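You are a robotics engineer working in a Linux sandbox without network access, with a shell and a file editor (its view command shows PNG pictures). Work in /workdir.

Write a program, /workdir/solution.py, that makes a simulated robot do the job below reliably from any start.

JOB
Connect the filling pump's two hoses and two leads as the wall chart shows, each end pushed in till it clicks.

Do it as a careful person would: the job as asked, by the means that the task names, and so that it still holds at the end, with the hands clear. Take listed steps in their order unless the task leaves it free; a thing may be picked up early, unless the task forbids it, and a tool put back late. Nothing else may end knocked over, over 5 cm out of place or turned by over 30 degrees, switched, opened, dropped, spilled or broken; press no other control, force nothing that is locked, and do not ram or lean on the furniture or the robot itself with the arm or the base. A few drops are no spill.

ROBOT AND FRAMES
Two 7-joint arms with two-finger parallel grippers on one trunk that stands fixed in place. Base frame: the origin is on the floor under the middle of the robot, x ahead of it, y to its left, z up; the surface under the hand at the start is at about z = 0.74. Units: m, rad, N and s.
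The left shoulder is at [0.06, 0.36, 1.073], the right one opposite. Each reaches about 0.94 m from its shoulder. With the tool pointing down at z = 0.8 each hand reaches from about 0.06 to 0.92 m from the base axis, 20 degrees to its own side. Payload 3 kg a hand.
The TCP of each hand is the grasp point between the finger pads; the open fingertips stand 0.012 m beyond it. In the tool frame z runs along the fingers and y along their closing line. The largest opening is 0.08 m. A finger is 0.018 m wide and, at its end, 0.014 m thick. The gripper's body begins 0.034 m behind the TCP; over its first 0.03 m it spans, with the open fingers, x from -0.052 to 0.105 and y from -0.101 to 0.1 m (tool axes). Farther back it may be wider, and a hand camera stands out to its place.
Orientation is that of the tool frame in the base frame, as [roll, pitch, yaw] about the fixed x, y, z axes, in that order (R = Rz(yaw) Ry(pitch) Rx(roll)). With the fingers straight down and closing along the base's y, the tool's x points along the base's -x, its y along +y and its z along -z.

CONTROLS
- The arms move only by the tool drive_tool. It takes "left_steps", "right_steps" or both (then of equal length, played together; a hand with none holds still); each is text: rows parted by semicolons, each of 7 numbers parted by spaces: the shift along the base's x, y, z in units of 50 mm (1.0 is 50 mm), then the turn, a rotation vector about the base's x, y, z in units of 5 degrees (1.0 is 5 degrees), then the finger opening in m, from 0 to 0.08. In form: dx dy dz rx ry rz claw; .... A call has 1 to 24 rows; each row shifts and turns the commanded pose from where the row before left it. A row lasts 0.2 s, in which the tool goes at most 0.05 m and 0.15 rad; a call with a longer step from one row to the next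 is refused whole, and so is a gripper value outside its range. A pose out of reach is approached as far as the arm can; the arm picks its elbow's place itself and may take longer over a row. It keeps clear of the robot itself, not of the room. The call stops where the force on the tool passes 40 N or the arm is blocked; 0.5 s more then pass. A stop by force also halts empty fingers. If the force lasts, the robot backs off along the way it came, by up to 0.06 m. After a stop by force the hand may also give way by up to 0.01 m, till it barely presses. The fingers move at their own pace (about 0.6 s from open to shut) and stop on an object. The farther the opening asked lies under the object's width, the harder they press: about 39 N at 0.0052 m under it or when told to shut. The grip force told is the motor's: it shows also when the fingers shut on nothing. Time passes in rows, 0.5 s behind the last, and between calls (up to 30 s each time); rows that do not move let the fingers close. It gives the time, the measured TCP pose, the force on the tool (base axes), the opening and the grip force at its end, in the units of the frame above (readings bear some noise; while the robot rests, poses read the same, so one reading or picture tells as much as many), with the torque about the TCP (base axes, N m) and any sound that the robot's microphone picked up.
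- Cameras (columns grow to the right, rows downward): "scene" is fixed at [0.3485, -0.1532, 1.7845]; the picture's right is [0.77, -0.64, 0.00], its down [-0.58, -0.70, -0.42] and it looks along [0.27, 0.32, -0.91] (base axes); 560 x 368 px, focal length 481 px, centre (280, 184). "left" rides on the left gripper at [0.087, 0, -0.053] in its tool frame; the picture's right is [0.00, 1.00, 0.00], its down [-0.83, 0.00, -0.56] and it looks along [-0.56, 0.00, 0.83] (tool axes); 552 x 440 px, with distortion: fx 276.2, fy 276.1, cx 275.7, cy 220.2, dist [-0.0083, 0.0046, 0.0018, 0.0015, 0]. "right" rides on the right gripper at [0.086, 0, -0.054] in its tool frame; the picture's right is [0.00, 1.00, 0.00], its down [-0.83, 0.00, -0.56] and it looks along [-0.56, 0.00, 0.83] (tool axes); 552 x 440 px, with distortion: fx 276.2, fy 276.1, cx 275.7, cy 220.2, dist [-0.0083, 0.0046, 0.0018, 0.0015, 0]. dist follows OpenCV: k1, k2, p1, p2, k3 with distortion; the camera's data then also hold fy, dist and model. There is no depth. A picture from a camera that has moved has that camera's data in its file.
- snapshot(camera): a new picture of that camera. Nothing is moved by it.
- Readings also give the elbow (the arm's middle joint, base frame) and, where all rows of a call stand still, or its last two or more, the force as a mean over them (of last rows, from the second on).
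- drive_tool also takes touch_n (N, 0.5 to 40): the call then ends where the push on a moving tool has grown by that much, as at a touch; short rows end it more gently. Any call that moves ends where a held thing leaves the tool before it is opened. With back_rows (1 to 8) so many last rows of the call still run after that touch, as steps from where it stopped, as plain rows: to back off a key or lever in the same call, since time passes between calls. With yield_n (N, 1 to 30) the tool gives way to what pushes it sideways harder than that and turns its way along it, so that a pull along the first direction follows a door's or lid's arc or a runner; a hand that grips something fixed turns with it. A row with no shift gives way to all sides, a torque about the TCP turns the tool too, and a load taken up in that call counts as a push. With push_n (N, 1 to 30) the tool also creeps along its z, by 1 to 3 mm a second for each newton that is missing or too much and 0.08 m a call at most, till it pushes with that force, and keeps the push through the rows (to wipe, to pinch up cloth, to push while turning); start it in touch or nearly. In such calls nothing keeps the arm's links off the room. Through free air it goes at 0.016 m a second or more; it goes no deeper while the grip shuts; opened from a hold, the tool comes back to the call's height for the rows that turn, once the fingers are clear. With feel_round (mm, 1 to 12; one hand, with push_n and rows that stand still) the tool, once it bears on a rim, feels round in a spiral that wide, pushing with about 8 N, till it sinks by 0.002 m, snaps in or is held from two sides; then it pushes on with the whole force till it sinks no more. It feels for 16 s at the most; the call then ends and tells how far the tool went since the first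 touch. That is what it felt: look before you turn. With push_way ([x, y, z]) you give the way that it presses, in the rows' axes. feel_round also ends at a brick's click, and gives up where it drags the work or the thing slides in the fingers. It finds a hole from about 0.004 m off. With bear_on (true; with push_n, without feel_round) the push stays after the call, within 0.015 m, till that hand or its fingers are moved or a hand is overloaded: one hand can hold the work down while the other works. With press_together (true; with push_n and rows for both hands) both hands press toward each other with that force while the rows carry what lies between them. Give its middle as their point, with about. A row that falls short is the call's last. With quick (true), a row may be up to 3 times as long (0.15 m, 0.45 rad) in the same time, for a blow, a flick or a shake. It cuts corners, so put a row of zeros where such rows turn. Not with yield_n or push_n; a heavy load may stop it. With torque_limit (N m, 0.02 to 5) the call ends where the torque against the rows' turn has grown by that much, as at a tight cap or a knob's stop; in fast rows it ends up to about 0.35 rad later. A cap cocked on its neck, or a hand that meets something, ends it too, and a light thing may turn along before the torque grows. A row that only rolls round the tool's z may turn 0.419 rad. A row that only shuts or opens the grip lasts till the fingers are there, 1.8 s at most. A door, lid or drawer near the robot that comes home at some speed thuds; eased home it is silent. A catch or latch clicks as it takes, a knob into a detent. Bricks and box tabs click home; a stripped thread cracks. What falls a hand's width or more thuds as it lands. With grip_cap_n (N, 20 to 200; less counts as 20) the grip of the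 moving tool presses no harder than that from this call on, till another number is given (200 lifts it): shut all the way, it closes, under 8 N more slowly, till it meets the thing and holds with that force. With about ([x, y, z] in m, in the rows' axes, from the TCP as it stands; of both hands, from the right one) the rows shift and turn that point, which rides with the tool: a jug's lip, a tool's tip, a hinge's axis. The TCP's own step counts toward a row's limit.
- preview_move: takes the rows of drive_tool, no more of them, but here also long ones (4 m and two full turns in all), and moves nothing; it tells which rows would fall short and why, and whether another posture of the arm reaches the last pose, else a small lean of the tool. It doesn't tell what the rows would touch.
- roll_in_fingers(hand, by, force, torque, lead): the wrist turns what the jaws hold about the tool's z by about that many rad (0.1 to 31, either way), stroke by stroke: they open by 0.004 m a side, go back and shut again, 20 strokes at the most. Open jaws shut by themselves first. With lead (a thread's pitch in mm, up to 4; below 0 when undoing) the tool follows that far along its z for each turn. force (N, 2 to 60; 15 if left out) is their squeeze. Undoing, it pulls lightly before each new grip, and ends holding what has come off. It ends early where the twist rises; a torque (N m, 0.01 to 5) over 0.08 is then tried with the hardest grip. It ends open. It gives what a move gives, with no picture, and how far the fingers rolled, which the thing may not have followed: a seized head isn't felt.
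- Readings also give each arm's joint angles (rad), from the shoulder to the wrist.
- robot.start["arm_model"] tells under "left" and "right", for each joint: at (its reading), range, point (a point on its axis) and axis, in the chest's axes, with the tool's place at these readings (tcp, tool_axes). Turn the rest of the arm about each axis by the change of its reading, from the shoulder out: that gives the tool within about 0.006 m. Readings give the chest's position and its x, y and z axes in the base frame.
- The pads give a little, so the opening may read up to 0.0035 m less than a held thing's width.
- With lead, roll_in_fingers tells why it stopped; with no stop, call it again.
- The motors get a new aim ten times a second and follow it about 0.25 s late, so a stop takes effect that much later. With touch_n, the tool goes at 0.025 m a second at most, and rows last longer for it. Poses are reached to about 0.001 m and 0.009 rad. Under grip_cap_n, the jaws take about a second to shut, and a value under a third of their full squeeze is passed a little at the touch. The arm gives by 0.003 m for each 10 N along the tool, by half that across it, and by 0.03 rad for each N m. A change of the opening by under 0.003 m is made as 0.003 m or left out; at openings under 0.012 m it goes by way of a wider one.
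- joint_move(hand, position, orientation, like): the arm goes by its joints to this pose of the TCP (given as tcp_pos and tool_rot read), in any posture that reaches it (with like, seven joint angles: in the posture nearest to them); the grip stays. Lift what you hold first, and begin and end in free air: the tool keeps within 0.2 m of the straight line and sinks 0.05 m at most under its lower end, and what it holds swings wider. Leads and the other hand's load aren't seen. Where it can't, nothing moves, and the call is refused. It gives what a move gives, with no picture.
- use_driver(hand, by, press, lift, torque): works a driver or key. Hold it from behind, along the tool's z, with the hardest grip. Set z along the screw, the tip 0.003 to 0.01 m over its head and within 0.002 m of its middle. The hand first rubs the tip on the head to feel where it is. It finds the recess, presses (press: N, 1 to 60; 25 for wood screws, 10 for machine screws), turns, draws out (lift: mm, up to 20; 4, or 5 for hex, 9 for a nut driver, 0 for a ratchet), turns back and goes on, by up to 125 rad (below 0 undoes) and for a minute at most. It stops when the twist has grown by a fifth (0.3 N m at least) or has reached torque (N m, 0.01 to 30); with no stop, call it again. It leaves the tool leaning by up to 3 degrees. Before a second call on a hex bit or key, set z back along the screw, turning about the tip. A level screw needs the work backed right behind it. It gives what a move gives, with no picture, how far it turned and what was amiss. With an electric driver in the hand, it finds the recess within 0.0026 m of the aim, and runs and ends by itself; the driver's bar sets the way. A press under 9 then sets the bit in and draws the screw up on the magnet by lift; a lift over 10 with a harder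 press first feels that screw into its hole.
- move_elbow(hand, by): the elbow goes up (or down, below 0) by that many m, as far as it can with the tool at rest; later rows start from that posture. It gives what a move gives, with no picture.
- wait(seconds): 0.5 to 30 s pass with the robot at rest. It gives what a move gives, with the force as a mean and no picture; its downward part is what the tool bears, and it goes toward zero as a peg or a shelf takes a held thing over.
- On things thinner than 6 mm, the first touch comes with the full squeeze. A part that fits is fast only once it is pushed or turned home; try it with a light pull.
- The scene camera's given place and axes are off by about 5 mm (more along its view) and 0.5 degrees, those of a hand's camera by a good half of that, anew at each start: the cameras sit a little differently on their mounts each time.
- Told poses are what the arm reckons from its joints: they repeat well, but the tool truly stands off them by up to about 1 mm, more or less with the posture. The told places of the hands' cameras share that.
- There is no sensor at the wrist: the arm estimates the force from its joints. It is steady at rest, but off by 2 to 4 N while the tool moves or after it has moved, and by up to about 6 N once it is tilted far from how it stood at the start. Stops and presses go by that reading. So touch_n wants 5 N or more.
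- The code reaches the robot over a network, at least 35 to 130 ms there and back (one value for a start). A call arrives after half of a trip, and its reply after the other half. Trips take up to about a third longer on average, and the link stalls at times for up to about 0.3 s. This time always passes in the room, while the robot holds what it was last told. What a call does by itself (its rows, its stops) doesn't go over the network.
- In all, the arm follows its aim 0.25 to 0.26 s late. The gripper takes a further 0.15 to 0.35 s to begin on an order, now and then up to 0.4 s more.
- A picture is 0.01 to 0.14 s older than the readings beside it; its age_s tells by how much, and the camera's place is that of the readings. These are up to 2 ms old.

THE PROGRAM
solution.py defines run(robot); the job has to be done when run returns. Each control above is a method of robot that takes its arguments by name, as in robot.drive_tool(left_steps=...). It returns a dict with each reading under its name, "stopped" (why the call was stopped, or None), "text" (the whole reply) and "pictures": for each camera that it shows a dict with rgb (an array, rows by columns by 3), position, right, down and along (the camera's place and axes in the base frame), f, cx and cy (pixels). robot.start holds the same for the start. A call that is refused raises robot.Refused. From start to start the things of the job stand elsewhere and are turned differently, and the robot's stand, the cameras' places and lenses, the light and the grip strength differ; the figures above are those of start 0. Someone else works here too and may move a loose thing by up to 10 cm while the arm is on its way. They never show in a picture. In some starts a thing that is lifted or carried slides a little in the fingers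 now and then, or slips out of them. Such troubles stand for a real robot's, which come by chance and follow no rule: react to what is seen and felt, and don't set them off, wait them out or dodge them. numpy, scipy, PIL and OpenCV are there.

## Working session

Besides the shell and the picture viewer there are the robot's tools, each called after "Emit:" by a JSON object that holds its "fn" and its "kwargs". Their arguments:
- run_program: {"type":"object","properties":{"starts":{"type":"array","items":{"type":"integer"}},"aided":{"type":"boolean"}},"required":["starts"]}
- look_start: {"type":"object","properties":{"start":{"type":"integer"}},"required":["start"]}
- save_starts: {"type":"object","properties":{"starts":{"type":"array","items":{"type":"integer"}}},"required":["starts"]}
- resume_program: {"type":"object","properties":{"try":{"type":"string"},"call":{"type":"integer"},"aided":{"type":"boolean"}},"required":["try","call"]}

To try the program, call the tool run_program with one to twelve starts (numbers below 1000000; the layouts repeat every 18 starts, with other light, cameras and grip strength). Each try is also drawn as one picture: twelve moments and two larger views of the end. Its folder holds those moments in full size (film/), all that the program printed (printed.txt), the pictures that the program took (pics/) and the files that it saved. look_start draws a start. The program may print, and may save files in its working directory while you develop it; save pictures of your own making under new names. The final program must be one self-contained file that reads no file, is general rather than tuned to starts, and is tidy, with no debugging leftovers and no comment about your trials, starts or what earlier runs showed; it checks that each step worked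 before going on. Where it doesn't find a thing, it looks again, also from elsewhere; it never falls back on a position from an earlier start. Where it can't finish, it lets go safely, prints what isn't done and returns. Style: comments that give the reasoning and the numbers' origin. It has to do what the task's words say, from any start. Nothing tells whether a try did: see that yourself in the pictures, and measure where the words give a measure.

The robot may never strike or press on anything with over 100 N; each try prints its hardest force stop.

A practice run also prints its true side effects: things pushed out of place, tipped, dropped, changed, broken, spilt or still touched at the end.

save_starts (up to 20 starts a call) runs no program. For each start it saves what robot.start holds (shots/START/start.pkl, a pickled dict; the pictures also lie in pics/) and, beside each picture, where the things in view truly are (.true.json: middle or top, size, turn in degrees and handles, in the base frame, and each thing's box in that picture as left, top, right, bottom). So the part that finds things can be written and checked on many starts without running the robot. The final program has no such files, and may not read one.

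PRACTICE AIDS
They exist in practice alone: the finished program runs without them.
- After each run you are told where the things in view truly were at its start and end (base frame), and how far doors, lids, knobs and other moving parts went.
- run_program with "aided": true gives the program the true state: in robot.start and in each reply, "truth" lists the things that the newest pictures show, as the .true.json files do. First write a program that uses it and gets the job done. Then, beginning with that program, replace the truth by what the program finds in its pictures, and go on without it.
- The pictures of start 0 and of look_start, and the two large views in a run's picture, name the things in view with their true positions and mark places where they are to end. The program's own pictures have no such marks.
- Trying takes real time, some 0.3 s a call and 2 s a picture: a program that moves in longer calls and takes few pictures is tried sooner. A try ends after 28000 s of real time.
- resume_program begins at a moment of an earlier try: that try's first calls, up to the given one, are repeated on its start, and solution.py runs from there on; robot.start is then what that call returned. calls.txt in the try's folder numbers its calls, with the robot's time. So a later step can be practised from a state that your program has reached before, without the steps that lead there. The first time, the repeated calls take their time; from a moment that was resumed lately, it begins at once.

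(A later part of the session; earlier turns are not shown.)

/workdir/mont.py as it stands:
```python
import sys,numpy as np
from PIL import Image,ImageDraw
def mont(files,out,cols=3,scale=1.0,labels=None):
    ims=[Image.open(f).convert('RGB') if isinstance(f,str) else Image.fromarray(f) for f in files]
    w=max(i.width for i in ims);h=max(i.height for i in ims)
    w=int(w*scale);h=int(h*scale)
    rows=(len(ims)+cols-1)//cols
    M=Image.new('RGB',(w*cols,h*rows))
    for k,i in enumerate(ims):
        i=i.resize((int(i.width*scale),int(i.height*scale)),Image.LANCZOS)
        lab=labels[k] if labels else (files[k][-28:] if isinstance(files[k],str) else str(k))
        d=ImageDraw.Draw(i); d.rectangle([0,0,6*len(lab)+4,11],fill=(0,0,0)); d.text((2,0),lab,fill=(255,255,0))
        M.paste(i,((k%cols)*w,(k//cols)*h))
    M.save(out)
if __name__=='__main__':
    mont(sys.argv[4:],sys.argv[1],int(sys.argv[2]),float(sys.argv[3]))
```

```bash
cd /workdir; sed -n 880,1240p sol.py; cat tail.py
```

```text
        hand.opening = 0.03
        hand.move(start - 0.03 * X, rotation)
        hand.move(start, rotation)
        hand.shift((limit - lead - hand.position[0]) * X, step=0.003, touch_n=force)
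        result = hand.position[0] + lead, hand.stopped
        hand.shift(-0.05 * X)
        hand.move(*top)
        return result

    def put_back(self):
        """Draw devices that stood far from the rail forward by their plugs, to about 0.03 from their old place."""
        far = [device for device in self.devices if self.face_x - device.stood_at > 0.041]
        # The palm passes over a low neighbour that already stands forward, but not over a tall one.
        for device in sorted(far, key=lambda device: (device.tall, -device.stood_at)):
            socket = device.sockets[len(device.sockets) // 2]
            if not socket.taken:
                continue
            hand, square = self.hand_for(socket.place[1]), attitude(0, TILT)
            place, pull = socket.place + SEATED, (device.stood_at + 0.03 - self.face_x) * X
            way = [self.above(place, square), (place + [-0.03, 0, 0.06], square), (place, square)]
            self.make_way(hand)
            hand.enter(way + [(place + pull, square)])
            hand.opening = 2 * socket.cord.radius + 0.014
            hand.move(*way[1])
            hand.move(*way[2], step=0.01)
            hand.set_fingers(0)
            if self.holds_plug(hand, socket.cord):
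                hand.shift(pull, step=0.003)
                for moved in device.sockets:
                    moved.place = moved.place + pull
            self.leave_socket(hand, socket)

    # ------------------------------------------------------------ choosing

    def fits(self, grip, sockets=None):
        """Whether the hand can come straight down to the grip without meeting a device or a seated plug."""
        rotation = grip.rotation
        if (grip.place + HAND_CORNERS @ rotation.T)[:, 0].max() > self.face_x - 0.007:
            return False
        sockets = sockets or [socket for socket in self.sockets if socket.taken]
        seated = np.array([socket.place - out * X for socket in sockets for out in (0.01, 0.025, 0.04, 0.055)]).reshape(-1, 3)
        return all(distance_to_hand(seated, grip.place + up * Z, rotation) > 0.014 for up in (0, 0.02, 0.04))

    def is_open_to(self, grip):
        return self.fits(grip) and not any(
            np.linalg.norm(grip.place - old.place) < 0.006 and abs(np.sin(grip.yaw - old.yaw)) < 0.2
            and grip.raised == old.raised for old in self.failed_grips)

    def on_bare_bench(self, cord, grip):
        """The grip, opened so that the fingers land on bare bench with no other cord between them; or None."""
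        others = self.bench.others(cord)
        anything = np.maximum(others, self.bench.maps[cord])
        for opening in grip.opening + np.array([0.006, 0, 0.014, 0.024]):
            if (opening <= 0.07 and self.bench.covered(others, grip.place, grip.yaw, TIPS, (0, opening / 2)) < 0.5
                    and self.bench.covered(anything, grip.place, grip.yaw, TIPS, (opening / 2, opening / 2 + 0.016)) < 0.5):
                return replace(grip, opening=opening) if self.is_open_to(grip) else None
        return None

    def raised(self, cord, grip):
        """The grip with the fingertips just above the cords under them (leads 4 mm, hoses 7 mm); or None."""
        under = [other for other, image in self.bench.maps.items() if other is not cord
                 and self.bench.covered(image, grip.place, grip.yaw, TIPS, (0, grip.opening / 2 + 0.016)) > 0.5]
        grip = replace(grip, raised=0.0075 if any(other.is_hose for other in under) else 0.0045)
        return grip if self.is_open_to(grip) else None

    def true_grips(self, plug):
        """Grips from which the plug can go straight into its socket: it must lie flat on the bench."""
        if self.bench.covered(self.bench.others(plug.cord), plug.centre, plug.yaw, (-0.02, 0.02), (0, 0.004)) > 0.5:
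            return
        for skew in np.radians([0, 15, -15]):       # the pads turn the plug square as they shut
            grip = self.on_bare_bench(plug.cord, true_grip(plug, skew))
            if grip:
                yield grip

    def rough_grips(self, plug):
        """Grips that only serve to move the plug: on its body or on the cord, the nearest first."""
        cord = plug.cord
        holds = [(0.0, plug.centre, plug.yaw)] + self.bench.trace(plug)[1::2]
        choices = [(behind + 0.05 * abs(skew), behind, place, yaw, skew, False) for behind, place, yaw in holds
                   for skew in np.radians([0, 25, -25, 45, -45, 60, -60]) if behind or abs(skew) < 0.8]
        # A body stands higher than any cord, so it can also be caught from just above its neighbours.
        choices += [(0.07 + 0.05 * abs(skew), *holds[0], skew, True) for skew in np.radians([0, 35, -35])]
        for _, behind, place, yaw, skew, raised in sorted(choices, key=lambda choice: choice[0]):
            opening = (cord.radius if behind else 2 * cord.radius) / np.cos(skew) + 0.022 * abs(np.tan(skew)) + 0.008
            for flip in (0, np.pi):
                grips = [Grip(np.append(place[:2], BENCH_Z + tip_depth(tilt)), wrap(yaw + skew + flip), tilt, opening, behind, skew)
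                         for tilt in np.radians([8, 26])]
                grips = (self.raised(cord, grip) if raised else self.on_bare_bench(cord, grip) for grip in grips)
                yield from islice(filter(None, grips), 1)

    def way_to_socket(self, place, rotation, socket):
        """Poses from a grip at `place` to the socket: up, out to where the palm can swing, across, in.

        The turn is ended close to the socket, so that the cord's bow stays well on the bench."""
        cord, square = socket.cord, attitude(0, TILT)
        lane = np.array([self.face_x - 0.085, socket.place[1], CARRY])
        poses = [(np.append(place[:2], CARRY), rotation)]
        if place[0] > self.face_x - TURN_ROOM and abs(turn_between(rotation, square)[2]) > 0.6:
            poses.append((np.array([self.face_x - TURN_ROOM, place[1], CARRY]), rotation))
        if not cord.anchor:
            # The cord is first drawn out of the others along its own line, till its far plug is a
            # little past the pump's middle. For a hose that takes the hand beyond the bench's end,
            # so it goes high enough to clear what may stand there.
            past, height = (0.03, 0.20) if cord.is_hose else (0.06, 0.09)
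            aside = past + np.sqrt((cord.length + 0.01) ** 2 - height ** 2)
            poses.append((np.array([self.face_x - 0.14, self.middle_y + cord.side * aside, BENCH_Z + height]),
                          attitude(cord.side * np.radians(70), TILT)))
        place, rotation = poses[-1]
        half = Rotation.from_rotvec(0.6 * turn_between(rotation, square)).as_matrix() @ rotation
        middle = place + [0.6, 0.6, 0.3] * (lane - place)
        middle[0] = min(middle[0], self.face_x - TURN_ROOM)
        return poses + [(middle, half), (lane, square), (socket.place + SEATED, square)]

    def way_to_spot(self, grip, plug, spot, yaw):
        """Poses that take a roughly held plug to a spot, or None."""
        turn = wrap(yaw - plug.yaw)
        low = spot + Rotation.from_euler("Z", turn).apply(grip.place - plug.centre)
        low[0] = min(low[0], self.face_x - TURN_ROOM)
        # Shutting on a skew, the pads turn the cord toward their own line.
        end = Grip(low, grip.yaw + wrap(turn - grip.skew / 2), grip.tilt, grip.opening)
        if not self.fits(end):
            return None
        up = (0.045 + min(grip.behind, 0.1) / 2) * Z
        out = np.append(min(grip.place[0], self.face_x - TURN_ROOM), grip.place[1:])
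        return [(grip.place + up, grip.rotation), (out + up, grip.rotation), (low + up, end.rotation), (low, end.rotation)]

    def who_can(self, grip, onward):
        """The hand that can make the grip and go on through the poses, with its whole way; or None."""
        poses = [self.above(grip.place, grip.rotation), (grip.place + 0.13 * Z, grip.rotation), (grip.place, grip.rotation)] + onward
        first = self.hand_for((grip.place[1] + onward[-1][0][1]) / 2)
        best = 0.08, None
        for hand in sorted(self.hands, key=lambda hand: hand is not first):
            best = max(best, (hand.arm.posture(poses)[0], hand), key=lambda choice: choice[0])
            if best[0] > 0.2:
                break
        return best[1] and (best[1], poses)

    def good_spots(self, socket, near):
        """Free spots from which the plug can go to its socket, even when more plugs are in by then."""
        for spot, yaw in islice(self.bench.free_spots(socket, near), 30):
            grip = true_grip(Plug(socket.cord, spot, yaw))
            roomy = self.fits(replace(grip, place=grip.place + 0.01 * X), self.sockets if socket.cord.anchor else None)
            if roomy and self.who_can(grip, self.way_to_socket(grip.place, grip.rotation, socket)):
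                yield spot, yaw

    def loose_plug(self, cord):
        """The plug for the cord's next socket: of two, the one nearer to the outer device."""
        plugs = sorted(self.bench.find_plugs(cord), key=lambda plug: -cord.side * plug.centre[1])
        if plugs and (cord.anchor or len(plugs) == 2 or cord.side * (plugs[0].centre[1] - self.middle_y) > 0.05):
            return plugs[0]
        return None

    def next_step(self):
        """Handle one plug.

        The outer end of a cord goes in first, as that draws it clear of the others. Leads go before
        hoses, whose wider loops would cover them. Carried back over a cord that lies on it, a second
        end would wind round that cord, so it waits till the other has been drawn away."""
        plugs = list(filter(None, (self.loose_plug(cord) for cord in self.cords if cord.open_sockets)))
        ready = {plug: self.plan_connection(plug) for plug in plugs}

        def rank(plug):
            cord = plug.cord
            if not cord.anchor:
                # The front hose goes first, or the other one's bow could sweep it off the bench.
                return (2, self.bench.tail_x(cord)) if cord.is_hose else (1, not ready[plug])
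            easy = bool(ready[plug]) and self.bench.lies_free(plug)
            return (4, not easy) if cord.is_hose else (0 if easy else 3, not ready[plug])

        for plug in sorted(plugs, key=lambda plug: (plug.cord.open_sockets[0].misses // 3, rank(plug))):
            if ready[plug]:
                return self.connect(*ready[plug], plug)
            if self.try_to_move(plug):
                return
        raise GiveUp("no plug can be reached")

    def plan_connection(self, plug):
        """(hand, its way, grip) that takes the plug straight to its socket, or None."""
        for grip in self.true_grips(plug):
            plan = self.who_can(grip, self.way_to_socket(grip.place, grip.rotation, plug.cord.open_sockets[0]))
            if plan:
                return *plan, grip
        return None

    def try_to_move(self, plug):
        socket = plug.cord.open_sockets[0]
        spots = list(islice(self.good_spots(socket, plug.centre), 4))
        for grip in islice(self.rough_grips(plug), 24):
            for spot, yaw in spots:
                way = self.way_to_spot(grip, plug, spot, yaw)
                plan = way and self.who_can(grip, way)
                if plan:
                    socket.spots.append(spot)
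                    self.relocate(*plan, grip, plug)
                    return True
        return False

    # ------------------------------------------------------------ handling the plugs

    def hover(self, hand, poses, grip):
        """Come down over a grip; returns the pictures taken on the way."""
        self.make_way(hand)
        hand.enter(poses)
        hand.opening = grip.opening
        views = []
        for height in (0.13, 0.08, 0.04):
            hand.move(grip.place + height * Z, grip.rotation)
            views.append(hand.look())
        return views

    def touch_down(self, hand, place, rotation):
        """Lower the fingertips onto the bench. Returns whether they got there."""
        hand.move(place + 0.012 * Z, rotation, step=0.005, touch_n=6)
        for _ in range(2):      # the force reading is rough enough to stop a move in free air
            hand.move(place - 0.005 * Z, rotation, step=0.002, touch_n=5)
            if hand.position[2] < place[2] + 0.002:
                return True
        return False

    def grasp(self, hand, grip):
        """Shut on what is at the grip. Returns how far the TCP is above the bench, or None."""
        if not self.touch_down(hand, grip.place, grip.rotation):
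            return None
        bench = hand.position[2] - tip_depth(grip.tilt)
        hand.shift(0.001 * Z)
        hand.set_fingers(0)
        return hand.position[2] - bench

    def let_go(self, hand, width):
        """Open just enough not to push anything aside; above the cords open wider, so that nothing stays caught."""
        hand.set_fingers(max(hand.gap, width) + 0.010)
        hand.shift(0.009 * Z, step=0.005)
        hand.set_fingers(0.045)
        hand.shift(0.05 * Z, step=0.02)
        self.rise(hand)

    def holds(self, hand):
        return hand.gap > 0.0012

    def holds_plug(self, hand, cord):
        return abs(hand.gap - 2 * cord.radius) < 0.0016

    def relocate(self, hand, poses, grip, plug):
        cord = plug.cord
        print(f"{cord.name}: moving a plug to a free spot")
        view = self.hover(hand, poses, grip)[0]
        spot = np.append(grip.place[:2], BENCH_Z + cord.radius / 2) + lattice(*[np.arange(-0.004, 0.0041, 0.001)] * 2, 0)
        bench = np.median(view.rgb[:280], (0, 1))
        if view.shows(spot).all() and likeness(view.sample(view.rgb, spot) / bench, cord, 1).max() < 0.5:
            return self.rise(hand)      # it has been moved: survey again
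        if grip.raised:
            hand.move(grip.place + (grip.raised + 0.001) * Z, grip.rotation, step=0.003, touch_n=6)
            hand.set_fingers(0)
        if not (self.holds_plug(hand, cord) if grip.raised else self.grasp(hand, grip) and self.holds(hand)):
            self.failed_grips.append(grip)
        else:
            for pose in poses[3:-1]:
                hand.move(*pose, step=0.02)
                if not self.holds(hand):
                    break
            else:
                self.touch_down(hand, *poses[-1])
                hand.shift(0.001 * Z)
        self.let_go(hand, 0.008)

    def connect(self, hand, poses, grip, plug):
        cord, socket = plug.cord, plug.cord.open_sockets[0]
        print(f"{cord.name}: taking a plug to {socket.name}")
        seen = plug.refined(self.hover(hand, poses, grip), self.cords)
        if seen.fit < 0.5 or np.linalg.norm(seen.centre - plug.centre) > 0.008:
            return self.rise(hand)      # it has been moved: survey again
        grip.place = true_grip(seen).place
        grip.yaw += wrap(seen.yaw - plug.yaw)
        hand.reaches([(grip.place, grip.rotation)] + self.way_to_socket(grip.place, grip.rotation, socket))
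        height = self.grasp(hand, grip)
        if height is None or not self.holds_plug(hand, cord):
            self.failed_grips.append(grip)
            return self.let_go(hand, 2 * cord.radius)
        # From the TCP to the middle of the body's front, with the hand turned toward the devices.
        front = np.array([(seen.centre - hand.position) @ heading(seen.yaw) + BODY / 2, 0, cord.radius - height])
        self.on_grasp(hand, seen, front)
        for pose in self.way_to_socket(hand.position, hand.rotation, socket)[:-1]:
            hand.move(*pose, step=0.02)
            if not self.holds_plug(hand, cord):
                break
        else:
            if self.plug_in(hand, socket, front):
                socket.taken = True
                print(f"{cord.name}: clicked into {socket.name}")
                return self.leave_socket(hand, socket)
        socket.misses += 1
        self.lay_down(hand, socket)
        self.find_sockets()
        self.keep_in_line()

    def leave_socket(self, hand, socket):
        hand.set_fingers(2 * socket.cord.radius + 0.010)
        hand.shift(np.array([-0.015, 0, 0.04]))
        self.rise(hand)

    def on_grasp(self, *a): pass
    def on_aim(self, *a): pass

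    def plug_in(self, hand, socket, front):
        """Find the hole with the pin and push the plug home. Returns whether it clicked."""
        cord, square = socket.cord, attitude(0, TILT)
        # With the hand 22 mm low, the camera sees the socket over the plug, between the fingers.
        hand.move(socket.place - front - (cord.pin + 0.02) * X - 0.022 * Z, square, step=0.02)
        hole = sight_hole(hand.look(), socket.place - 0.001 * X)
        if hole is None:
            return False
        home = np.array([self.face_x, hole[1] + 0.0004, hole[2]]) - front
        start = home - (cord.pin + 0.005) * X
        # A hole takes a pin from about 2 mm off, and under a push too light to twist the plug in the
        # fingers the pin goes at least 3 mm in. As its place in the fingers is only known to 3 mm,
        # a doubtful depth is compared with that of a touch well beside the hole.
        face = np.inf
        for offset in 0.001 * np.array([0 * Y, 6 * Y, 0 * Y, 2.5 * Z, -2.5 * Z, 2 * Y, -2 * Y]):
            hand.settle(start + offset, square)
            self.on_aim(hand, socket, hole, front)
            hand.shift(0.012 * X, step=0.002, touch_n=9)
            depth = hand.position[0] - home[0] + cord.pin
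            if depth > min(0.0045, face + 0.002):
                # Going back to the hole's own line on the way in turns a slanting plug straight.
                if hand.move(home + 0.007 * X + offset * Y, step=0.002, touch_n=24) or hand.rock(24) or hand.rock(32):
                    return True
                break
            face = min(face, depth)
            hand.shift((start[0] - hand.position[0]) * X, step=0.01)
            if not self.holds_plug(hand, cord):
                break
        hand.shift((start[0] - 0.005 - hand.position[0]) * X, step=0.003)
        return False

    def lay_down(self, hand, socket):
        """Put what the hand still holds on a free spot, where it will lie flat for a new grip."""
        if self.holds(hand):
            lane = np.array([min(hand.position[0], self.face_x - TURN_ROOM), hand.position[1], CARRY])
            hand.move(lane, step=0.02)
            below = Grip(np.append(lane[:2], BENCH_Z + tip_depth(TILT)), 0.0, TILT, 0.0)
            ends = (true_grip(Plug(socket.cord, *spot)) for spot in self.good_spots(socket, below.place))
            end = next((end for end in ends if hand.arm.follow(hand.joints, [(end.place + 0.05 * Z, end.rotation),
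                                                                             (end.place, end.rotation)])[0] > 0.05), below)
            hand.move(end.place + 0.05 * Z, end.rotation, step=0.02)
            self.touch_down(hand, end.place, end.rotation)
            hand.shift(0.001 * Z)
        self.let_go(hand, 2 * socket.cord.radius)


def run(robot):
    job = Job(robot)
    try:
        job.work()
    except GiveUp as reason:
        print("Stopped:", reason)
    job.make_way(None)
    for socket in job.sockets:
        if not socket.taken:
            print(f"Not done: the {socket.cord.name} is not in {socket.name}.")


# ======== development hooks ========
import sys as _sys, time as _time, traceback as _tb
_sys.path.insert(0,'/workdir')
import rec as _rec
np.set_printoptions(precision=1,suppress=True,linewidth=200)
_run=run; _LOG=[]; _R=[None]
def _log(*a): _LOG.append('%4d '%len(getattr(_R[0],'log',[]) if not isinstance(_R[0],_rec.Replay) else range(_R[0].i+1))+' '.join(str(x) for x in a))
print_=print
def print(*a): _log(*a)
def _tp(cord,near):
    T=getattr(_R[0],'truth',None) if not isinstance(_R[0],_rec.Replay) else None
    n=cord.colour+(' coupling' if 'hose' in cord.name else ' plug')
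    if not T or n not in T: return None
    return min(T[n],key=lambda t:np.linalg.norm(np.array(t['centre'])-near))
def _og(s,hand,seen,front):
    t=_tp(seen.cord,seen.centre); hand.look(); t2=_tp(seen.cord,seen.centre)
    m='   grasp %s yaw %.0f fit %.2f front %s gap %.1f'%(hand.name[0],np.degrees(wrap(seen.yaw)),seen.fit,front*1e3,hand.gap*1e3)
    if t:
        e=seen.centre+heading(seen.yaw)*seen.cord.pin/2-t['centre']; m+=' err along/side/z %s tilt %s z %.0f -> %s z %.0f'%(np.array([e@heading(seen.yaw),e@heading(seen.yaw+np.pi/2),e[2]])*1e3,t['tilt'],(t['centre'][2]-.74)*1e3,t2['tilt'],(t2['centre'][2]-.74)*1e3)
    _log(m)
def _oa(s,hand,socket,hole,front):
    hand.look(); t=_tp(socket.cord,hand.position)
    m='   aim hole-survey %s'%((hole-socket.place)*1e3)
    if t: m+=' true-believed %s true z-790 %.0f tilt %s'%((t['centre']-(hand.position+front+(socket.cord.pin/2-.015)*X))*1e3,t['centre'][2]*1e3-790,t['tilt'])
    _log(m)
Job.on_grasp=_og; Job.on_aim=_oa
def _wrapm(name,f):
    old=getattr(Job,name)
    def g(s,*a,**k):
        r=old(s,*a,**k); f(s,r,*a,**k); return r
    setattr(Job,name,g)
_wrapm('push',lambda s,r,d,f,l,F:_log('push',d.name,'%.4f -> %.4f'%(f,r[0]),r[1]))
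_wrapm('grasp',lambda s,r,h,g:_log('   grip',h.name[0],g.place*1e3,'yaw %.0f tilt %.0f open %.0f behind %s'%(np.degrees(g.yaw),np.degrees(g.tilt),g.opening*1e3,g.behind and round(g.behind,3)),'height',r and round(r*1e3,1),'z %.1f gap %.1f'%(h.position[2]*1e3,h.gap*1e3)))
_rl=Job.relocate
def _rl2(s,hand,poses,grip,plug):
    _log('   plan plug',plug.centre[:2]*1e3,'yaw %.0f fit %.2f raised %.1f'%(np.degrees(wrap(plug.yaw)),plug.fit,grip.raised*1e3),'to',poses[-1][0][:2]*1e3); _rl(s,hand,poses,grip,plug)
_rk=Hand.rock
def _rk2(s,f):
    c=_rk(s,f); _log('      rock',f,'to face %.1f'%((s.position[0]-_J[0].face_x)*1e3),'click',c,'gap %.1f'%(s.gap*1e3),s.stopped); return c
Hand.rock=_rk2
Job.relocate=_rl2
def _pv(s,r):
    if not _PV: _PV.append(1); _log('PREVIEW',{k:v for k,v in r.items() if k!='truth'})
    elif 'short' in r['text'] or r.get('stopped'): _log('PREVIEW',r['text'][:400])
_PV=[]; Hand.on_preview=_pv
_N=[0]
def _sv(s,r):
    _N[0]+=1
    if not isinstance(_R[0],_rec.Replay): cv2.imwrite('bench%02d.jpg'%_N[0],(np.clip(s.bench.rgb[...,::-1]*.8,0,1)*255).astype(np.uint8))
    _log('survey',_N[0])
_wrapm('survey',_sv)
_drive=drive
def drive(ways,*a,**k):
    p0={h:h.position.copy() for h in ways}
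    c=_drive(ways,*a,**k)
    for h,(d,w) in ways.items():
        e=h.position-p0[h]-d
        if k.get('touch_n',0) in(9,24) : _log('      push',k['touch_n'],'to face %.1f'%((h.position[0]-_J[0].face_x)*1e3),'stopped',h.stopped,'click',c,'gap %.1f'%(h.gap*1e3))
        elif 'touch_n' not in k and (h.stopped or np.linalg.norm(e)>.011 and np.linalg.norm(d)>0): _log('      !! move',h.name,'short',e*1e3,'at',h.position*1e3,'stopped',h.stopped)
    return c
_J=[None]; _init=Job.__init__
def _ji(s,r): _J[0]=s; _init(s,r)
Job.__init__=_ji
def run(robot):
    r=robot if hasattr(type(robot),'_out') else _rec.Rec(robot); _R[0]=r; t0=_time.process_time()
    if r is not robot: r.__dict__['i_']=0
    try: _run(r)
    except Exception: _log(_tb.format_exc()); print_(_tb.format_exc()[-700:])
    finally:
        if r is not robot: r.save(); open('dev.txt','w').write('\n'.join(_LOG)+'\n')
    print_('clicks',sum('clicked into' in l for l in _LOG),'takes',sum('taking' in l for l in _LOG),'moves',sum('moving a plug' in l for l in _LOG),'rocks',sum(' rock ' in l for l in _LOG),'aims',sum(' aim ' in l for l in _LOG),'odd',sum('!!' in l for l in _LOG),'cpu %.0f'%(_time.process_time()-t0),[l for l in _LOG if 'Stopped' in l or 'Not done' in l][:2])
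```

```bash
cd /workdir; sh mk.sh; cat mk.sh show.sh bm.sh
```

```text
cd /workdir; cat sol.py tail.py > solution.py; python3 -c "import solution"
# usage: show.sh run  -> condensed log
awk '/survey [0-9]/{printf "\n[%s] ",$3; next} /plan plug/{sub(/.*plan plug/,"");printf "%s; ",$0; next} /moving a plug/{printf "MOVE %s(%s) ",$2,$1; next} /taking a plug/{printf "TAKE %s %s(%s) ",$2,$NF,$1; next} /  grip /{sub(/.*yaw/,"gy");sub(/height/,"h");sub(/ z [0-9.]*/,"");sub(/behind /,"b");printf "%s; ",$0; next} /grasp /{sub(/.*tilt /,"");next} / aim /{printf "aim(t%s) ",$NF; next} /push (9|24)/{printf "p%s:%s%s ",$3,$6,($10=="True"?"CLICK":""); next} / rock /{printf "rock:%s%s ",$6,($8=="True"?"CLICK":""); next} /clicked/{next} / push /{printf "push %s %s; ",$(NF-1),$NF; next} {printf "%s ",$0}' runs/$1/dev.txt | tr -s ' '; echo
# usage: bm.sh run first last [scale]
python3 mont.py v/d.png 3 ${4:-0.6} $(for n in $(seq -w $2 $3); do f=runs/$1/bench$(printf %02d $((10#$n))).jpg; [ -f $f ] && echo $f; done)
```

Emit:
{"fn": "run_program", "kwargs": {"starts": [54,55,56,58,60,61], "aided": true}}

```text
start 54: the program ran to its end; ended at 592 s after 424 calls; force stops 0; side effects: none; picture: runs/013_start54/film.png
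truly, at the start (base frame, m): blue hose middle [0.507, 0.19, 0.745]; blue coupling middle [0.44, 0.464, 0.748], turned -135.0 degrees; blue coupling middle [0.598, -0.078, 0.749], turned 113.0 degrees; red hose middle [0.561, 0.064, 0.744]; red coupling middle [0.589, 0.346, 0.748], turned -135.0 degrees; red coupling middle [0.534, -0.218, 0.748], turned -66.0 degrees; black lead middle [0.619, 0.238, 0.743]; black plug middle [0.662, 0.422, 0.746], turned 165.0 degrees; black plug middle [0.619, 0.051, 0.747], turned 110.0 degrees; yellow lead middle [0.614, 0.009, 0.743]; yellow plug middle [0.593, 0.2, 0.746], turned 57.0 degrees; yellow plug middle [0.631, -0.183, 0.746], turned 24.0 degrees; white supply can middle [0.753, 0.441, 0.838], turned -96.0 degrees; power unit middle [0.745, 0.305, 0.785], turned -97.0 degrees; yellow switch box middle [0.742, -0.091, 0.787], turned -90.0 degrees
truly, at the end (base frame, m): blue hose middle [0.587, 0.293, 0.764]; blue coupling middle [0.715, 0.443, 0.79], turned -171.0 degrees; blue coupling middle [0.715, 0.134, 0.79], turned 130.0 degrees; red hose middle [0.584, -0.069, 0.765]; red coupling middle [0.715, 0.076, 0.79], turned 90.0 degrees; red coupling middle [0.715, -0.219, 0.79], turned -79.0 degrees; black lead middle [0.662, 0.169, 0.779]; black plug middle [0.712, 0.307, 0.79], turned -103.0 degrees; black plug middle [0.69, -0.01, 0.786], turned 68.0 degrees; yellow lead middle [0.614, -0.036, 0.77]; yellow plug middle [0.714, 0.018, 0.79], turned 90.0 degrees; yellow plug middle [0.714, -0.091, 0.79], turned 90.0 degrees; tester spray middle [0.376, -0.702, 0.779], turned -90.0 degrees; yellow cloth middle [0.529, -0.498, 0.758], its own corners [[0.487, -0.56, 0.743], [0.463, -0.434, 0.764], [0.56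, -0.522, 0.782], [0.589, -0.623, 0.742]], 27% lying open; white tester jar middle [0.496, -0.732, 0.766], turned -90.0 degrees; teal balm jar middle [0.531, 0.756, 0.757], turned 170.0 degrees
clicks 7 takes 7 moves 3 rocks 0 aims 7 odd 4 cpu 21 [' 423 Stopped: no plug can be reached', ' 425 Not done: the black lead is not in pump POWER.']

start 55: the program ran to its end; ended at 778 s after 585 calls; force stops 1, the hardest at 40 N; side effects: none; picture: runs/013_start55/film.png
truly, at the start (base frame, m): blue hose middle [0.457, 0.138, 0.744]; blue coupling middle [0.448, 0.421, 0.748], turned -161.0 degrees; blue coupling middle [0.468, -0.145, 0.748], turned -119.0 degrees; red hose middle [0.576, 0.187, 0.744]; red coupling middle [0.631, 0.465, 0.748], turned -150.0 degrees; red coupling middle [0.521, -0.091, 0.748], turned -36.0 degrees; black lead middle [0.61, 0.149, 0.744]; black plug middle [0.631, 0.336, 0.746], turned 67.0 degrees; black plug middle [0.594, -0.04, 0.746], turned 170.0 degrees; yellow lead middle [0.617, 0.056, 0.744]; yellow plug middle [0.62, 0.247, 0.746], turned -15.0 degrees; yellow plug middle [0.605, -0.134, 0.746], turned 166.0 degrees; yellow switch box middle [0.745, -0.097, 0.787], turned -105.0 degrees; nozzle stand middle [0.731, -0.23, 0.853], turned -90.0 degrees
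truly, at the end (base frame, m): blue hose middle [0.584, 0.286, 0.764]; blue coupling middle [0.715, 0.427, 0.79], turned -174.0 degrees; blue coupling middle [0.715, 0.134, 0.79], turned -84.0 degrees; red hose middle [0.58, -0.073, 0.765]; red coupling middle [0.715, 0.076, 0.79], turned 117.0 degrees; red coupling middle [0.702, -0.232, 0.79], turned 123.0 degrees; black lead middle [0.617, 0.257, 0.767]; black plug middle [0.712, 0.31, 0.79], turned 76.0 degrees; black plug middle [0.712, 0.192, 0.79], turned -53.0 degrees; yellow lead middle [0.615, -0.041, 0.767]; yellow plug middle [0.714, 0.018, 0.79], turned 91.0 degrees; yellow plug middle [0.714, -0.095, 0.79], turned -84.0 degrees; tester spray middle [0.376, -0.702, 0.779], turned -90.0 degrees; yellow cloth middle [0.529, -0.498, 0.758], its own corners [[0.487, -0.56, 0.743], [0.463, -0.434, 0.764], [0.56, -0.522, 0.782], [0.589, -0.623, 0.742]], 27% lying open; white tester jar middle [0.496, -0.732, 0.766], turned -90.0 degrees; teal balm jar middle [0.531, 0.756, 0.757], turned 170.0 degrees
truly, parts that move: light switch rocker turns from -7 (shut) to 7 (open) degrees: 7 at the start, 7 to 7 on the way, 7 at the end
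clicks 8 takes 8 moves 7 rocks 0 aims 12 odd 2 cpu 26 []

start 56: the program ran to its end; ended at 259 s after 185 calls; force stops 0; side effects: switch lead b is still touched; picture: runs/013_start56/film.png
truly, at the start (base frame, m): blue hose middle [0.553, 0.194, 0.744]; blue coupling middle [0.508, 0.472, 0.748], turned -147.0 degrees; blue coupling middle [0.593, -0.086, 0.748], turned 96.0 degrees; red hose middle [0.56, 0.04, 0.745]; red coupling middle [0.63, 0.314, 0.748], turned 85.0 degrees; red coupling middle [0.505, -0.238, 0.748], turned -19.0 degrees; black lead middle [0.589, 0.215, 0.745]; black plug middle [0.614, 0.403, 0.746], turned -13.0 degrees; black plug middle [0.538, 0.035, 0.748], turned 68.0 degrees; yellow lead middle [0.583, -0.017, 0.745]; yellow plug middle [0.517, 0.162, 0.747], turned 118.0 degrees; yellow plug middle [0.631, -0.203, 0.746], turned 20.0 degrees; light switch rocker middle [0.833, 0.2, 1.243], turned to 7.0 degrees (shut -7.0, open 7.0); yellow switch box middle [0.721, -0.09, 0.787], turned -103.0 degrees; nozzle stand middle [0.756, -0.217, 0.853], turned -91.0 degrees; white supply can middle [0.751, 0.434, 0.838], turned -86.0 degrees
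truly, at the end (base frame, m): blue hose middle [0.557, 0.154, 0.747]; blue coupling middle [0.518, 0.432, 0.748], turned -116.0 degrees; red hose middle [0.571, 0.087, 0.746]; red coupling middle [0.617, 0.366, 0.748], turned 8.0 degrees; black lead middle [0.602, 0.191, 0.758]; black plug middle [0.711, 0.306, 0.79], turned -111.0 degrees; black plug middle [0.55, 0.015, 0.749], turned 11.0 degrees; yellow lead middle [0.59, -0.075, 0.773]; yellow plug middle [0.547, 0.064, 0.746], turned -153.0 degrees; yellow plug middle [0.705, -0.085, 0.793], turned 177.0 degrees; yellow switch box middle [0.777, -0.085, 0.787], turned -90.0 degrees; nozzle stand middle [0.777, -0.217, 0.853], turned -90.0 degrees; filling pump middle [0.777, 0.105, 0.817], turned -90.0 degrees; power unit middle [0.777, 0.306, 0.785], turned -90.0 degrees; teal balm jar middle [0.531, 0.756, 0.757], turned 170.0 degrees; yellow cloth middle [0.529, -0.498, 0.758], its own corners [[0.488, -0.56, 0.743], [0.463, -0.434, 0.764], [0.56, -0.522, 0.782], [0.589, -0.623, 0.742]], 27% lying open
truly, parts that move: light switch rocker turns from -7 (shut) to 7 (open) degrees: 7 at the start, 7 to 7 on the way, 7 at the end
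                                                    ~~~~~~~~~^^^^
  File "solution.py", line 1279, in _rk2
    c=_rk(s,f); _log('      rock',f,'to face %.1f'%((s.position[0]-_J[0].face_x)*1e3),'click',c,'gap %.1f'%(s.gap*1e3),s.stopped); return c
  File "solution.py", line 304, in rock
    reply = self.robot.drive_tool(**{self.name + "_steps": rows}, push_n=force, push_way=X.tolist())
  File "/workdir/rec.py", line 16, in g
    try: r=f(**kw)
           ~^^^^^^
           ~~~~~~~~~~~~^^
Refused: 32 is not a number from 1 to 30

clicks 1 takes 2 moves 1 rocks 1 aims 7 odd 2 cpu 8 []

start 58: the program ran to its end; ended at 1042 s after 749 calls; force stops 3, the hardest at 40 N; side effects: none; picture: runs/013_start58/film.png
truly, at the start (base frame, m): blue hose middle [0.51, 0.172, 0.745]; blue coupling middle [0.538, 0.454, 0.748], turned 90.0 degrees; blue coupling middle [0.486, -0.109, 0.748], turned -35.0 degrees; red hose middle [0.607, 0.012, 0.744]; red coupling middle [0.654, 0.291, 0.748], turned -150.0 degrees; red coupling middle [0.561, -0.267, 0.748], turned -53.0 degrees; black lead middle [0.536, 0.266, 0.743]; black plug middle [0.495, 0.451, 0.746], turned 35.0 degrees; black plug middle [0.592, 0.084, 0.746], turned 49.0 degrees; yellow lead middle [0.568, 0.067, 0.744]; yellow plug middle [0.517, 0.252, 0.746], turned 16.0 degrees; yellow plug middle [0.61, -0.12, 0.747], turned 100.0 degrees; light switch rocker middle [0.834, 0.2, 1.243], turned to 7.0 degrees (shut -7.0, open 7.0); nozzle stand middle [0.762, -0.231, 0.853], turned -85.0 degrees; yellow switch box middle [0.776, -0.1, 0.787], turned -90.0 degrees; white supply can middle [0.739, 0.438, 0.838], turned -94.0 degrees
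truly, at the end (base frame, m): blue hose middle [0.46, 0.453, 0.723]; blue coupling middle [0.715, 0.439, 0.79], turned 134.0 degrees; blue coupling middle [0.321, 0.45, 0.525], turned 6.0 degrees; red hose middle [0.461, -0.228, 0.72]; red coupling middle [0.715, -0.233, 0.79], turned 13.0 degrees; black lead middle [0.506, 0.344, 0.76]; black plug middle [0.639, 0.32, 0.79], turned 72.0 degrees; black plug middle [0.426, 0.228, 0.747], turned -8.0 degrees; yellow lead middle [0.617, -0.016, 0.768]; yellow plug middle [0.661, 0.041, 0.79], turned -86.0 degrees; yellow plug middle [0.714, -0.1, 0.79], turned -85.0 degrees; tester spray middle [0.376, -0.702, 0.779], turned -90.0 degrees; yellow cloth middle [0.529, -0.498, 0.758], its own corners [[0.487, -0.56, 0.743], [0.463, -0.434, 0.764], [0.56, -0.522, 0.782], [0.589, -0.623, 0.742]], 27% lying open; white tester jar middle [0.496, -0.732, 0.766], turned -90.0 degrees; teal balm jar middle [0.531, 0.756, 0.757], turned 170.0 degrees
truly, parts that move: light switch rocker turns from -7 (shut) to 7 (open) degrees: 7 at the start, 7 to 7 on the way, 7 at the end
clicks 6 takes 6 moves 15 rocks 0 aims 8 odd 5 cpu 40 [' 748 Stopped: no plug can be reached', ' 750 Not done: the blue hose is not in pump IN.']

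start 60: the program ran to its end; ended at 1328 s after 911 calls; force stops 1, the hardest at 40 N; side effects: delivery hose a is still touched; picture: runs/013_start60/film.png
truly, at the start (base frame, m): blue hose middle [0.569, 0.209, 0.745]; blue coupling middle [0.507, 0.485, 0.748], turned -150.0 degrees; blue coupling middle [0.634, -0.067, 0.748], turned -121.0 degrees; red hose middle [0.598, 0.263, 0.747]; red coupling middle [0.552, 0.541, 0.748], turned 7.0 degrees; red coupling middle [0.695, 0.0, 0.752], turned -153.0 degrees; black lead middle [0.586, 0.271, 0.743]; black plug middle [0.637, 0.454, 0.746], turned -138.0 degrees; black plug middle [0.534, 0.089, 0.746], turned -66.0 degrees; yellow lead middle [0.681, 0.087, 0.743]; yellow plug middle [0.687, 0.279, 0.746], turned 33.0 degrees; yellow plug middle [0.676, -0.105, 0.746], turned 29.0 degrees
truly, at the end (base frame, m): blue hose middle [0.635, 0.39, 0.764]; blue coupling middle [0.765, 0.236, 0.79], turned 11.0 degrees; red hose middle [0.634, 0.023, 0.767]; red coupling middle [0.76, 0.178, 0.789], turned -88.0 degrees; red coupling middle [0.765, -0.127, 0.79], turned -91.0 degrees; black lead middle [0.656, 0.389, 0.767]; black plug middle [0.762, 0.294, 0.79], turned 1.0 degrees; yellow lead middle [0.663, 0.057, 0.772]; yellow plug middle [0.764, 0.12, 0.79], turned 90.0 degrees; yellow plug middle [0.76, -0.002, 0.79], turned -40.0 degrees; filling pump middle [0.827, 0.207, 0.817], turned -90.0 degrees; yellow switch box middle [0.823, 0.001, 0.787], turned -87.0 degrees; power unit middle [0.774, 0.426, 0.785], turned -121.0 degrees; tester spray middle [0.426, -0.602, 0.779], turned -90.0 degrees; nozzle stand middle [0.827, -0.127, 0.853], turned -90.0 degrees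; white tester jar middle [0.546, -0.632, 0.766], turned -90.0 degrees
                                                    ~~~~~~~~~^^^^
  File "solution.py", line 1279, in _rk2
    c=_rk(s,f); _log('      rock',f,'to face %.1f'%((s.position[0]-_J[0].face_x)*1e3),'click',c,'gap %.1f'%(s.gap*1e3),s.stopped); return c
  File "solution.py", line 304, in rock
    reply = self.robot.drive_tool(**{self.name + "_steps": rows}, push_n=force, push_way=X.tolist())
  File "/workdir/rec.py", line 16, in g
    try: r=f(**kw)
           ~^^^^^^
           ~~~~~~~~~~~~^^
Refused: 32 is not a number from 1 to 30

clicks 7 takes 8 moves 20 rocks 2 aims 14 odd 2 cpu 54 []

start 61: the program ran to its end; ended at 658 s after 479 calls; force stops 0; side effects: none; picture: runs/013_start61/film.png
truly, at the start (base frame, m): blue hose middle [0.623, 0.177, 0.745]; blue coupling middle [0.589, 0.456, 0.748], turned -166.0 degrees; blue coupling middle [0.691, -0.098, 0.748], turned -41.0 degrees; red hose middle [0.598, 0.032, 0.744]; red coupling middle [0.566, 0.313, 0.748], turned -86.0 degrees; red coupling middle [0.638, -0.249, 0.748], turned -10.0 degrees; black lead middle [0.631, 0.237, 0.744]; black plug middle [0.659, 0.424, 0.746], turned -1.0 degrees; black plug middle [0.581, 0.056, 0.753], turned -156.0 degrees; yellow lead middle [0.659, 0.037, 0.745]; yellow plug middle [0.711, 0.22, 0.746], turned -11.0 degrees; yellow plug middle [0.647, -0.153, 0.746], turned -174.0 degrees; white supply can middle [0.776, 0.438, 0.838], turned -88.0 degrees; light switch rocker middle [0.883, 0.2, 1.243], turned to 7.0 degrees (shut -7.0, open 7.0); power unit middle [0.826, 0.31, 0.785], turned -90.0 degrees; filling pump middle [0.785, 0.101, 0.817], turned -92.0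 degrees
truly, at the end (base frame, m): blue hose middle [0.631, 0.3, 0.754]; blue coupling middle [0.765, 0.438, 0.79], turned 107.0 degrees; blue coupling middle [0.658, 0.045, 0.749], turned 8.0 degrees; red hose middle [0.635, -0.075, 0.764]; red coupling middle [0.765, 0.071, 0.79], turned 87.0 degrees; red coupling middle [0.765, -0.228, 0.79], turned -64.0 degrees; black lead middle [0.669, 0.24, 0.769]; black plug middle [0.762, 0.31, 0.79], turned 162.0 degrees; black plug middle [0.761, 0.187, 0.79], turned 87.0 degrees; yellow lead middle [0.667, -0.023, 0.77]; yellow plug middle [0.764, 0.013, 0.79], turned -91.0 degrees; yellow plug middle [0.764, -0.091, 0.79], turned -91.0 degrees; tester spray middle [0.426, -0.702, 0.779], turned -90.0 degrees; yellow cloth middle [0.579, -0.498, 0.758], its own corners [[0.538, -0.56, 0.743], [0.513, -0.434, 0.764], [0.61, -0.522, 0.782], [0.639, -0.623, 0.742]], 27% lying open; white tester jar middle [0.546, -0.732, 0.766], turned -90.0 degrees; teal balm jar middle [0.581, 0.756, 0.757], turned 170.0 degrees
truly, parts that move: light switch rocker turns from -7 (shut) to 7 (open) degrees: 7 at the start, 7 to 7 on the way, 7 at the end
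clicks 7 takes 7 moves 4 rocks 0 aims 9 odd 0 cpu 23 [' 478 Stopped: no plug can be reached', ' 480 Not done: the blue hose is not in pump IN.']
```

```bash
cd /workdir; for s in 54 55 56 61; do echo "== $s"; sh show.sh 013_start$s | sed 's/aim([a-z0-9]*) p9:[-0-9.]* //g' | cut -c1-700; done
```

```text
== 54
push 0.6832 True; push 0.7223 True; 29 !! move left short [-21.9 -0.3 58.4] at [600.9 311.7 866.4] stopped False 30 !! move left short [-38.4 -0.3 43.6] at [614.4 311.7 851.6] stopped False push 0.7164 False; 36 !! move left short [-6.5 0.4 22.5] at [623.8 447.4 830.5] stopped False push 0.7219 True; 42 !! move left short [-2.8 0.5 11.7] at [643.9 312.5 819.7] stopped False push 0.7219 True; push 0.7221 True; push 0.7222 True; 
[1] [661.3 416.4] yaw 75 fit 0.81 raised 0.0 to [597.1 438.5]; MOVE black(89) gy 30 tilt 26 open 53 b0.0 h 15.6 gap 12.1; 
[2] TAKE black DC(119) 128 PREVIEW {'stopped': None, 'text': 'every row is in reach', 'every row is in reach': '', 'pictures': {}} gy 66 tilt 30 open 27 b0.0 h 16.1 gap 12.1; p24:-26.4CLICK 
[3] [ 625.4 -100.3] yaw -86 fit 0.89 raised 0.0 to [ 597.1 -166.5]; MOVE yellow(154) gy -61 tilt 26 open 37 b0.0 h 15.6 gap 12.1; 
[4] TAKE yellow SIGNAL(184) gy -69 tilt 30 open 27 b0.0 h 15.9 gap 12.1; p24:-25.2CLICK 
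[5] TAKE blue OUTLET(220) gy 102 tilt 30 open 31 b0.0 h 15.7 gap 15.5; p24:-25.9CLICK 
[6] TAKE red INLET(254) gy -95 tilt 30 open 31 b0.0 h 15.9 gap 15.8; p24:-24.7CLICK 
[7] TAKE yellow SWITCH(289) gy 26 tilt 30 open 27 b0.0 h 15.9 gap 12.1; p24:-25.8CLICK 
[8] [542.6 10.6] yaw -85 fit 0.76 raised 0.0 to [517.1 138.5]; MOVE blue(324) gy -85 tilt 8 open 30 b0.0 h 14.0 gap 16.1; 
[9] TAKE red OUT(355) gy 67 tilt 30 open 39 b0.0 h 16.0 gap 15.8; p24:-27.0CLICK 
[10] TAKE blue IN(390) gy -71 tilt 30 open 31 b0.0 h 16.1 gap 15.8; p24:-24.9CLICK 
[11] 423 Stopped: no plug can be reached 425 Not done: the black lead is not in pump POWER. 
== 55
push 0.7218 False; push 0.7215 True; 30 !! move left short [-9.7 0.6 31.8] at [617.6 426.6 839.8] stopped False push 0.7220 True; 36 !! move left short [-6.6 -0. 19.1] at [644.7 309. 827.1] stopped False push 0.7220 True; push 0.7219 True; push 0.7218 True; 
[1] TAKE yellow SIGNAL(71) 80 PREVIEW {'stopped': None, 'text': 'every row is in reach', 'every row is in reach': '', 'pictures': {}} gy -88 tilt 30 open 35 b0.0 h 16.1 gap 12.2; p24:-25.9CLICK 
[2] [629.9 328.4] yaw 79 fit 0.74 raised 0.0 to [528.3 274.2]; MOVE black(116) gy 71 tilt 26 open 14 b0.063 h 15.8 gap 2.7; 
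[3] TAKE black DC(146) gy 70 tilt 30 open 27 b0.0 h 15.8 gap 12.1; p24:-26.4CLICK 
[4] TAKE blue OUTLET(182) gy 92 tilt 30 open 31 b0.0 h 16.0 gap 15.6; p24:-25.5CLICK 
[5] [522.3 -81.9] yaw -100 fit 0.83 raised 0.0 to [ 536.9 -132.5]; MOVE red(227) gy -100 tilt 8 open 30 b0.0 h 14.2 gap 15.8; 
[6] TAKE red INLET(257) gy -68 tilt 30 open 31 b0.0 h 16.0 gap 16.0; p24:-24.6CLICK 
[7] [579.2 32.7] yaw -75 fit 0.53 raised 0.0 to [521.9 132.5]; MOVE black(291) gy -75 tilt 8 open 26 b0.0 h 14.1 gap 12.8; 
[8] TAKE black POWER(321) gy -73 tilt 30 open 27 b0.0 h 15.8 gap 12.1; p24:-25.1CLICK 
[9] [598.8 176.7] yaw 92 fit 0.81 raised 0.0 to [596.9 27.5]; MOVE yellow(354) gy 67 tilt 8 open 37 b0.0 h 14.0 gap 12.1; 
[10] TAKE yellow SWITCH(384) gy 33 tilt 30 open 27 b0.0 h 16.0 gap 12.6; p24:-25.8CLICK 
[11] TAKE blue IN(417) gy -81 tilt 30 open 31 b0.0 h 15.9 gap 15.6; p24:-25.4CLICK 
[12] [537.6 119. ] yaw 60 fit 0.77 raised 0.0 to [571.9 92.5]; MOVE red(450) gy 60 tilt 8 open 30 b0.0 h 14.2 gap 15.8; 
[13] [569.9 95.7] yaw 45 fit 0.81 raised 0.0 to [526.9 92.5]; MOVE red(480) gy 45 tilt 8 open 30 b0.0 h 13.9 gap 15.8; 
[14] [527.6 93. ] yaw 57 fit 0.90 raised 0.0 to [551.9 67.5]; MOVE red(510) gy 57 tilt 8 open 30 b0.0 h 14.3 gap 16.0; 
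[15] TAKE red OUT(540) gy 49 tilt 30 open 31 b0.0 h 15.9 gap 15.8; p24:-25.9CLICK 
[16] 
== 56
push 0.7219 True; 24 !! move left short [-10.5 0.8 32.3] at [616.8 429.8 840.3] stopped False push 0.7211 True; 30 !! move left short [-18.5 -0. 48.3] at [611.8 303. 856.3] stopped False push 0.7212 True; push 0.7219 True; push 0.7215 True; 
[1] TAKE black DC(66) 75 PREVIEW {'stopped': None, 'text': 'every row is in reach', 'every row is in reach': '', 'pictures': {}} gy 82 tilt 30 open 27 b0.0 h 16.1 gap 12.3; p24:-27.4CLICK 
[2] [ 611.8 -108. ] yaw -81 fit 0.84 raised 0.0 to [ 596.5 -172.5]; MOVE yellow(112) gy -81 tilt 8 open 26 b0.0 h 14.2 gap 12.3; 
[3] TAKE yellow SIGNAL(142) gy -72 tilt 30 open 27 b0.0 h 16.2 gap 12.3; p24:-32.5 rock:-32.0 186 Traceback (most recent call last): File "solution.py", line 1307, in run try: _run(r) ~~~~^^^ File "solution.py", line 1232, in run job.work() ~~~~~~~~^^ File "solution.py", line 736, in work self.next_step() ~~~~~~~~~~~~~~^^ File "solution.py", line 1051, in next_step return self.connect(*ready[plug], plug) ~~~~~~~~~~~~^^^^^^^^^^^^^^^^^^^^ File "solution.py", line 1166, in connect if self.plug_in(hand, socket, front): ~~~~~~~~~~~~^^^^^^^^^^^^^^^^^^^^^ File "solution.py", line 1204, in plug_in if hand.move(home + 0.007 * X + offset * Y, step=0.002, touch_n=24) or hand.rock(24) or hand.rock(32): 
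== 61
push 0.7453 False; push 0.7723 False; push 0.7718 True; push 0.7311 True; push 0.7607 True; push 0.7705 True; push 0.7722 True; push 0.7716 True; push 0.7720 True; 
[1] TAKE black DC(106) 115 PREVIEW {'stopped': None, 'text': 'every row is in reach', 'every row is in reach': '', 'pictures': {}} gy 85 tilt 30 open 27 b0.0 h 15.6 gap 12.1; p24:-25.4CLICK 
[2] [ 646.8 -145.4] yaw -84 fit 0.91 raised 0.0 to [ 570.7 -199.7]; MOVE yellow(151) gy -84 tilt 8 open 14 b0.047 h 14.1 gap 2.3; 
[3] TAKE yellow SIGNAL(181) gy -73 tilt 30 open 27 b0.0 h 16.1 gap 11.9; p24:-26.9CLICK 
[4] TAKE red INLET(217) gy -78 tilt 30 open 31 b0.0 h 15.8 gap 15.7; p24:-24.9CLICK 
[5] TAKE blue OUTLET(251) gy 93 tilt 30 open 31 b0.0 h 15.7 gap 15.7; p24:-26.0CLICK 
[6] [600.8 144.9] yaw -54 fit 0.66 raised 7.5 to [621.8 266.1]; MOVE black(287) 
[7] TAKE black POWER(316) gy -22 tilt 30 open 27 b0.0 h 15.6 gap 12.6; p24:-25.0CLICK 
[8] [652.3 151. ] yaw 75 fit 0.79 raised 7.5 to [586.8 96.1]; MOVE yellow(351) 
[9] TAKE yellow SWITCH(380) gy 72 tilt 30 open 27 b0.0 h 15.8 gap 12.4; p24:-25.4CLICK 
[10] [661. -3.8] yaw -83 fit 0.77 raised 0.0 to [615.5 164.8]; MOVE blue(413) gy -83 tilt 8 open 22 b0.039 h 14.0 gap 4.9; 
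[11] TAKE red OUT(443) gy 71 tilt 30 open 31 b0.0 h 15.7 gap 15.7; p24:-25.0CLICK 
[12] 478 Stopped: no plug can be reached 480 Not done: the blue hose is not in pump IN. 
```

```bash
cd /workdir; sh bm.sh 013_start54 1 12 0.55
```

```text
(no output)
```

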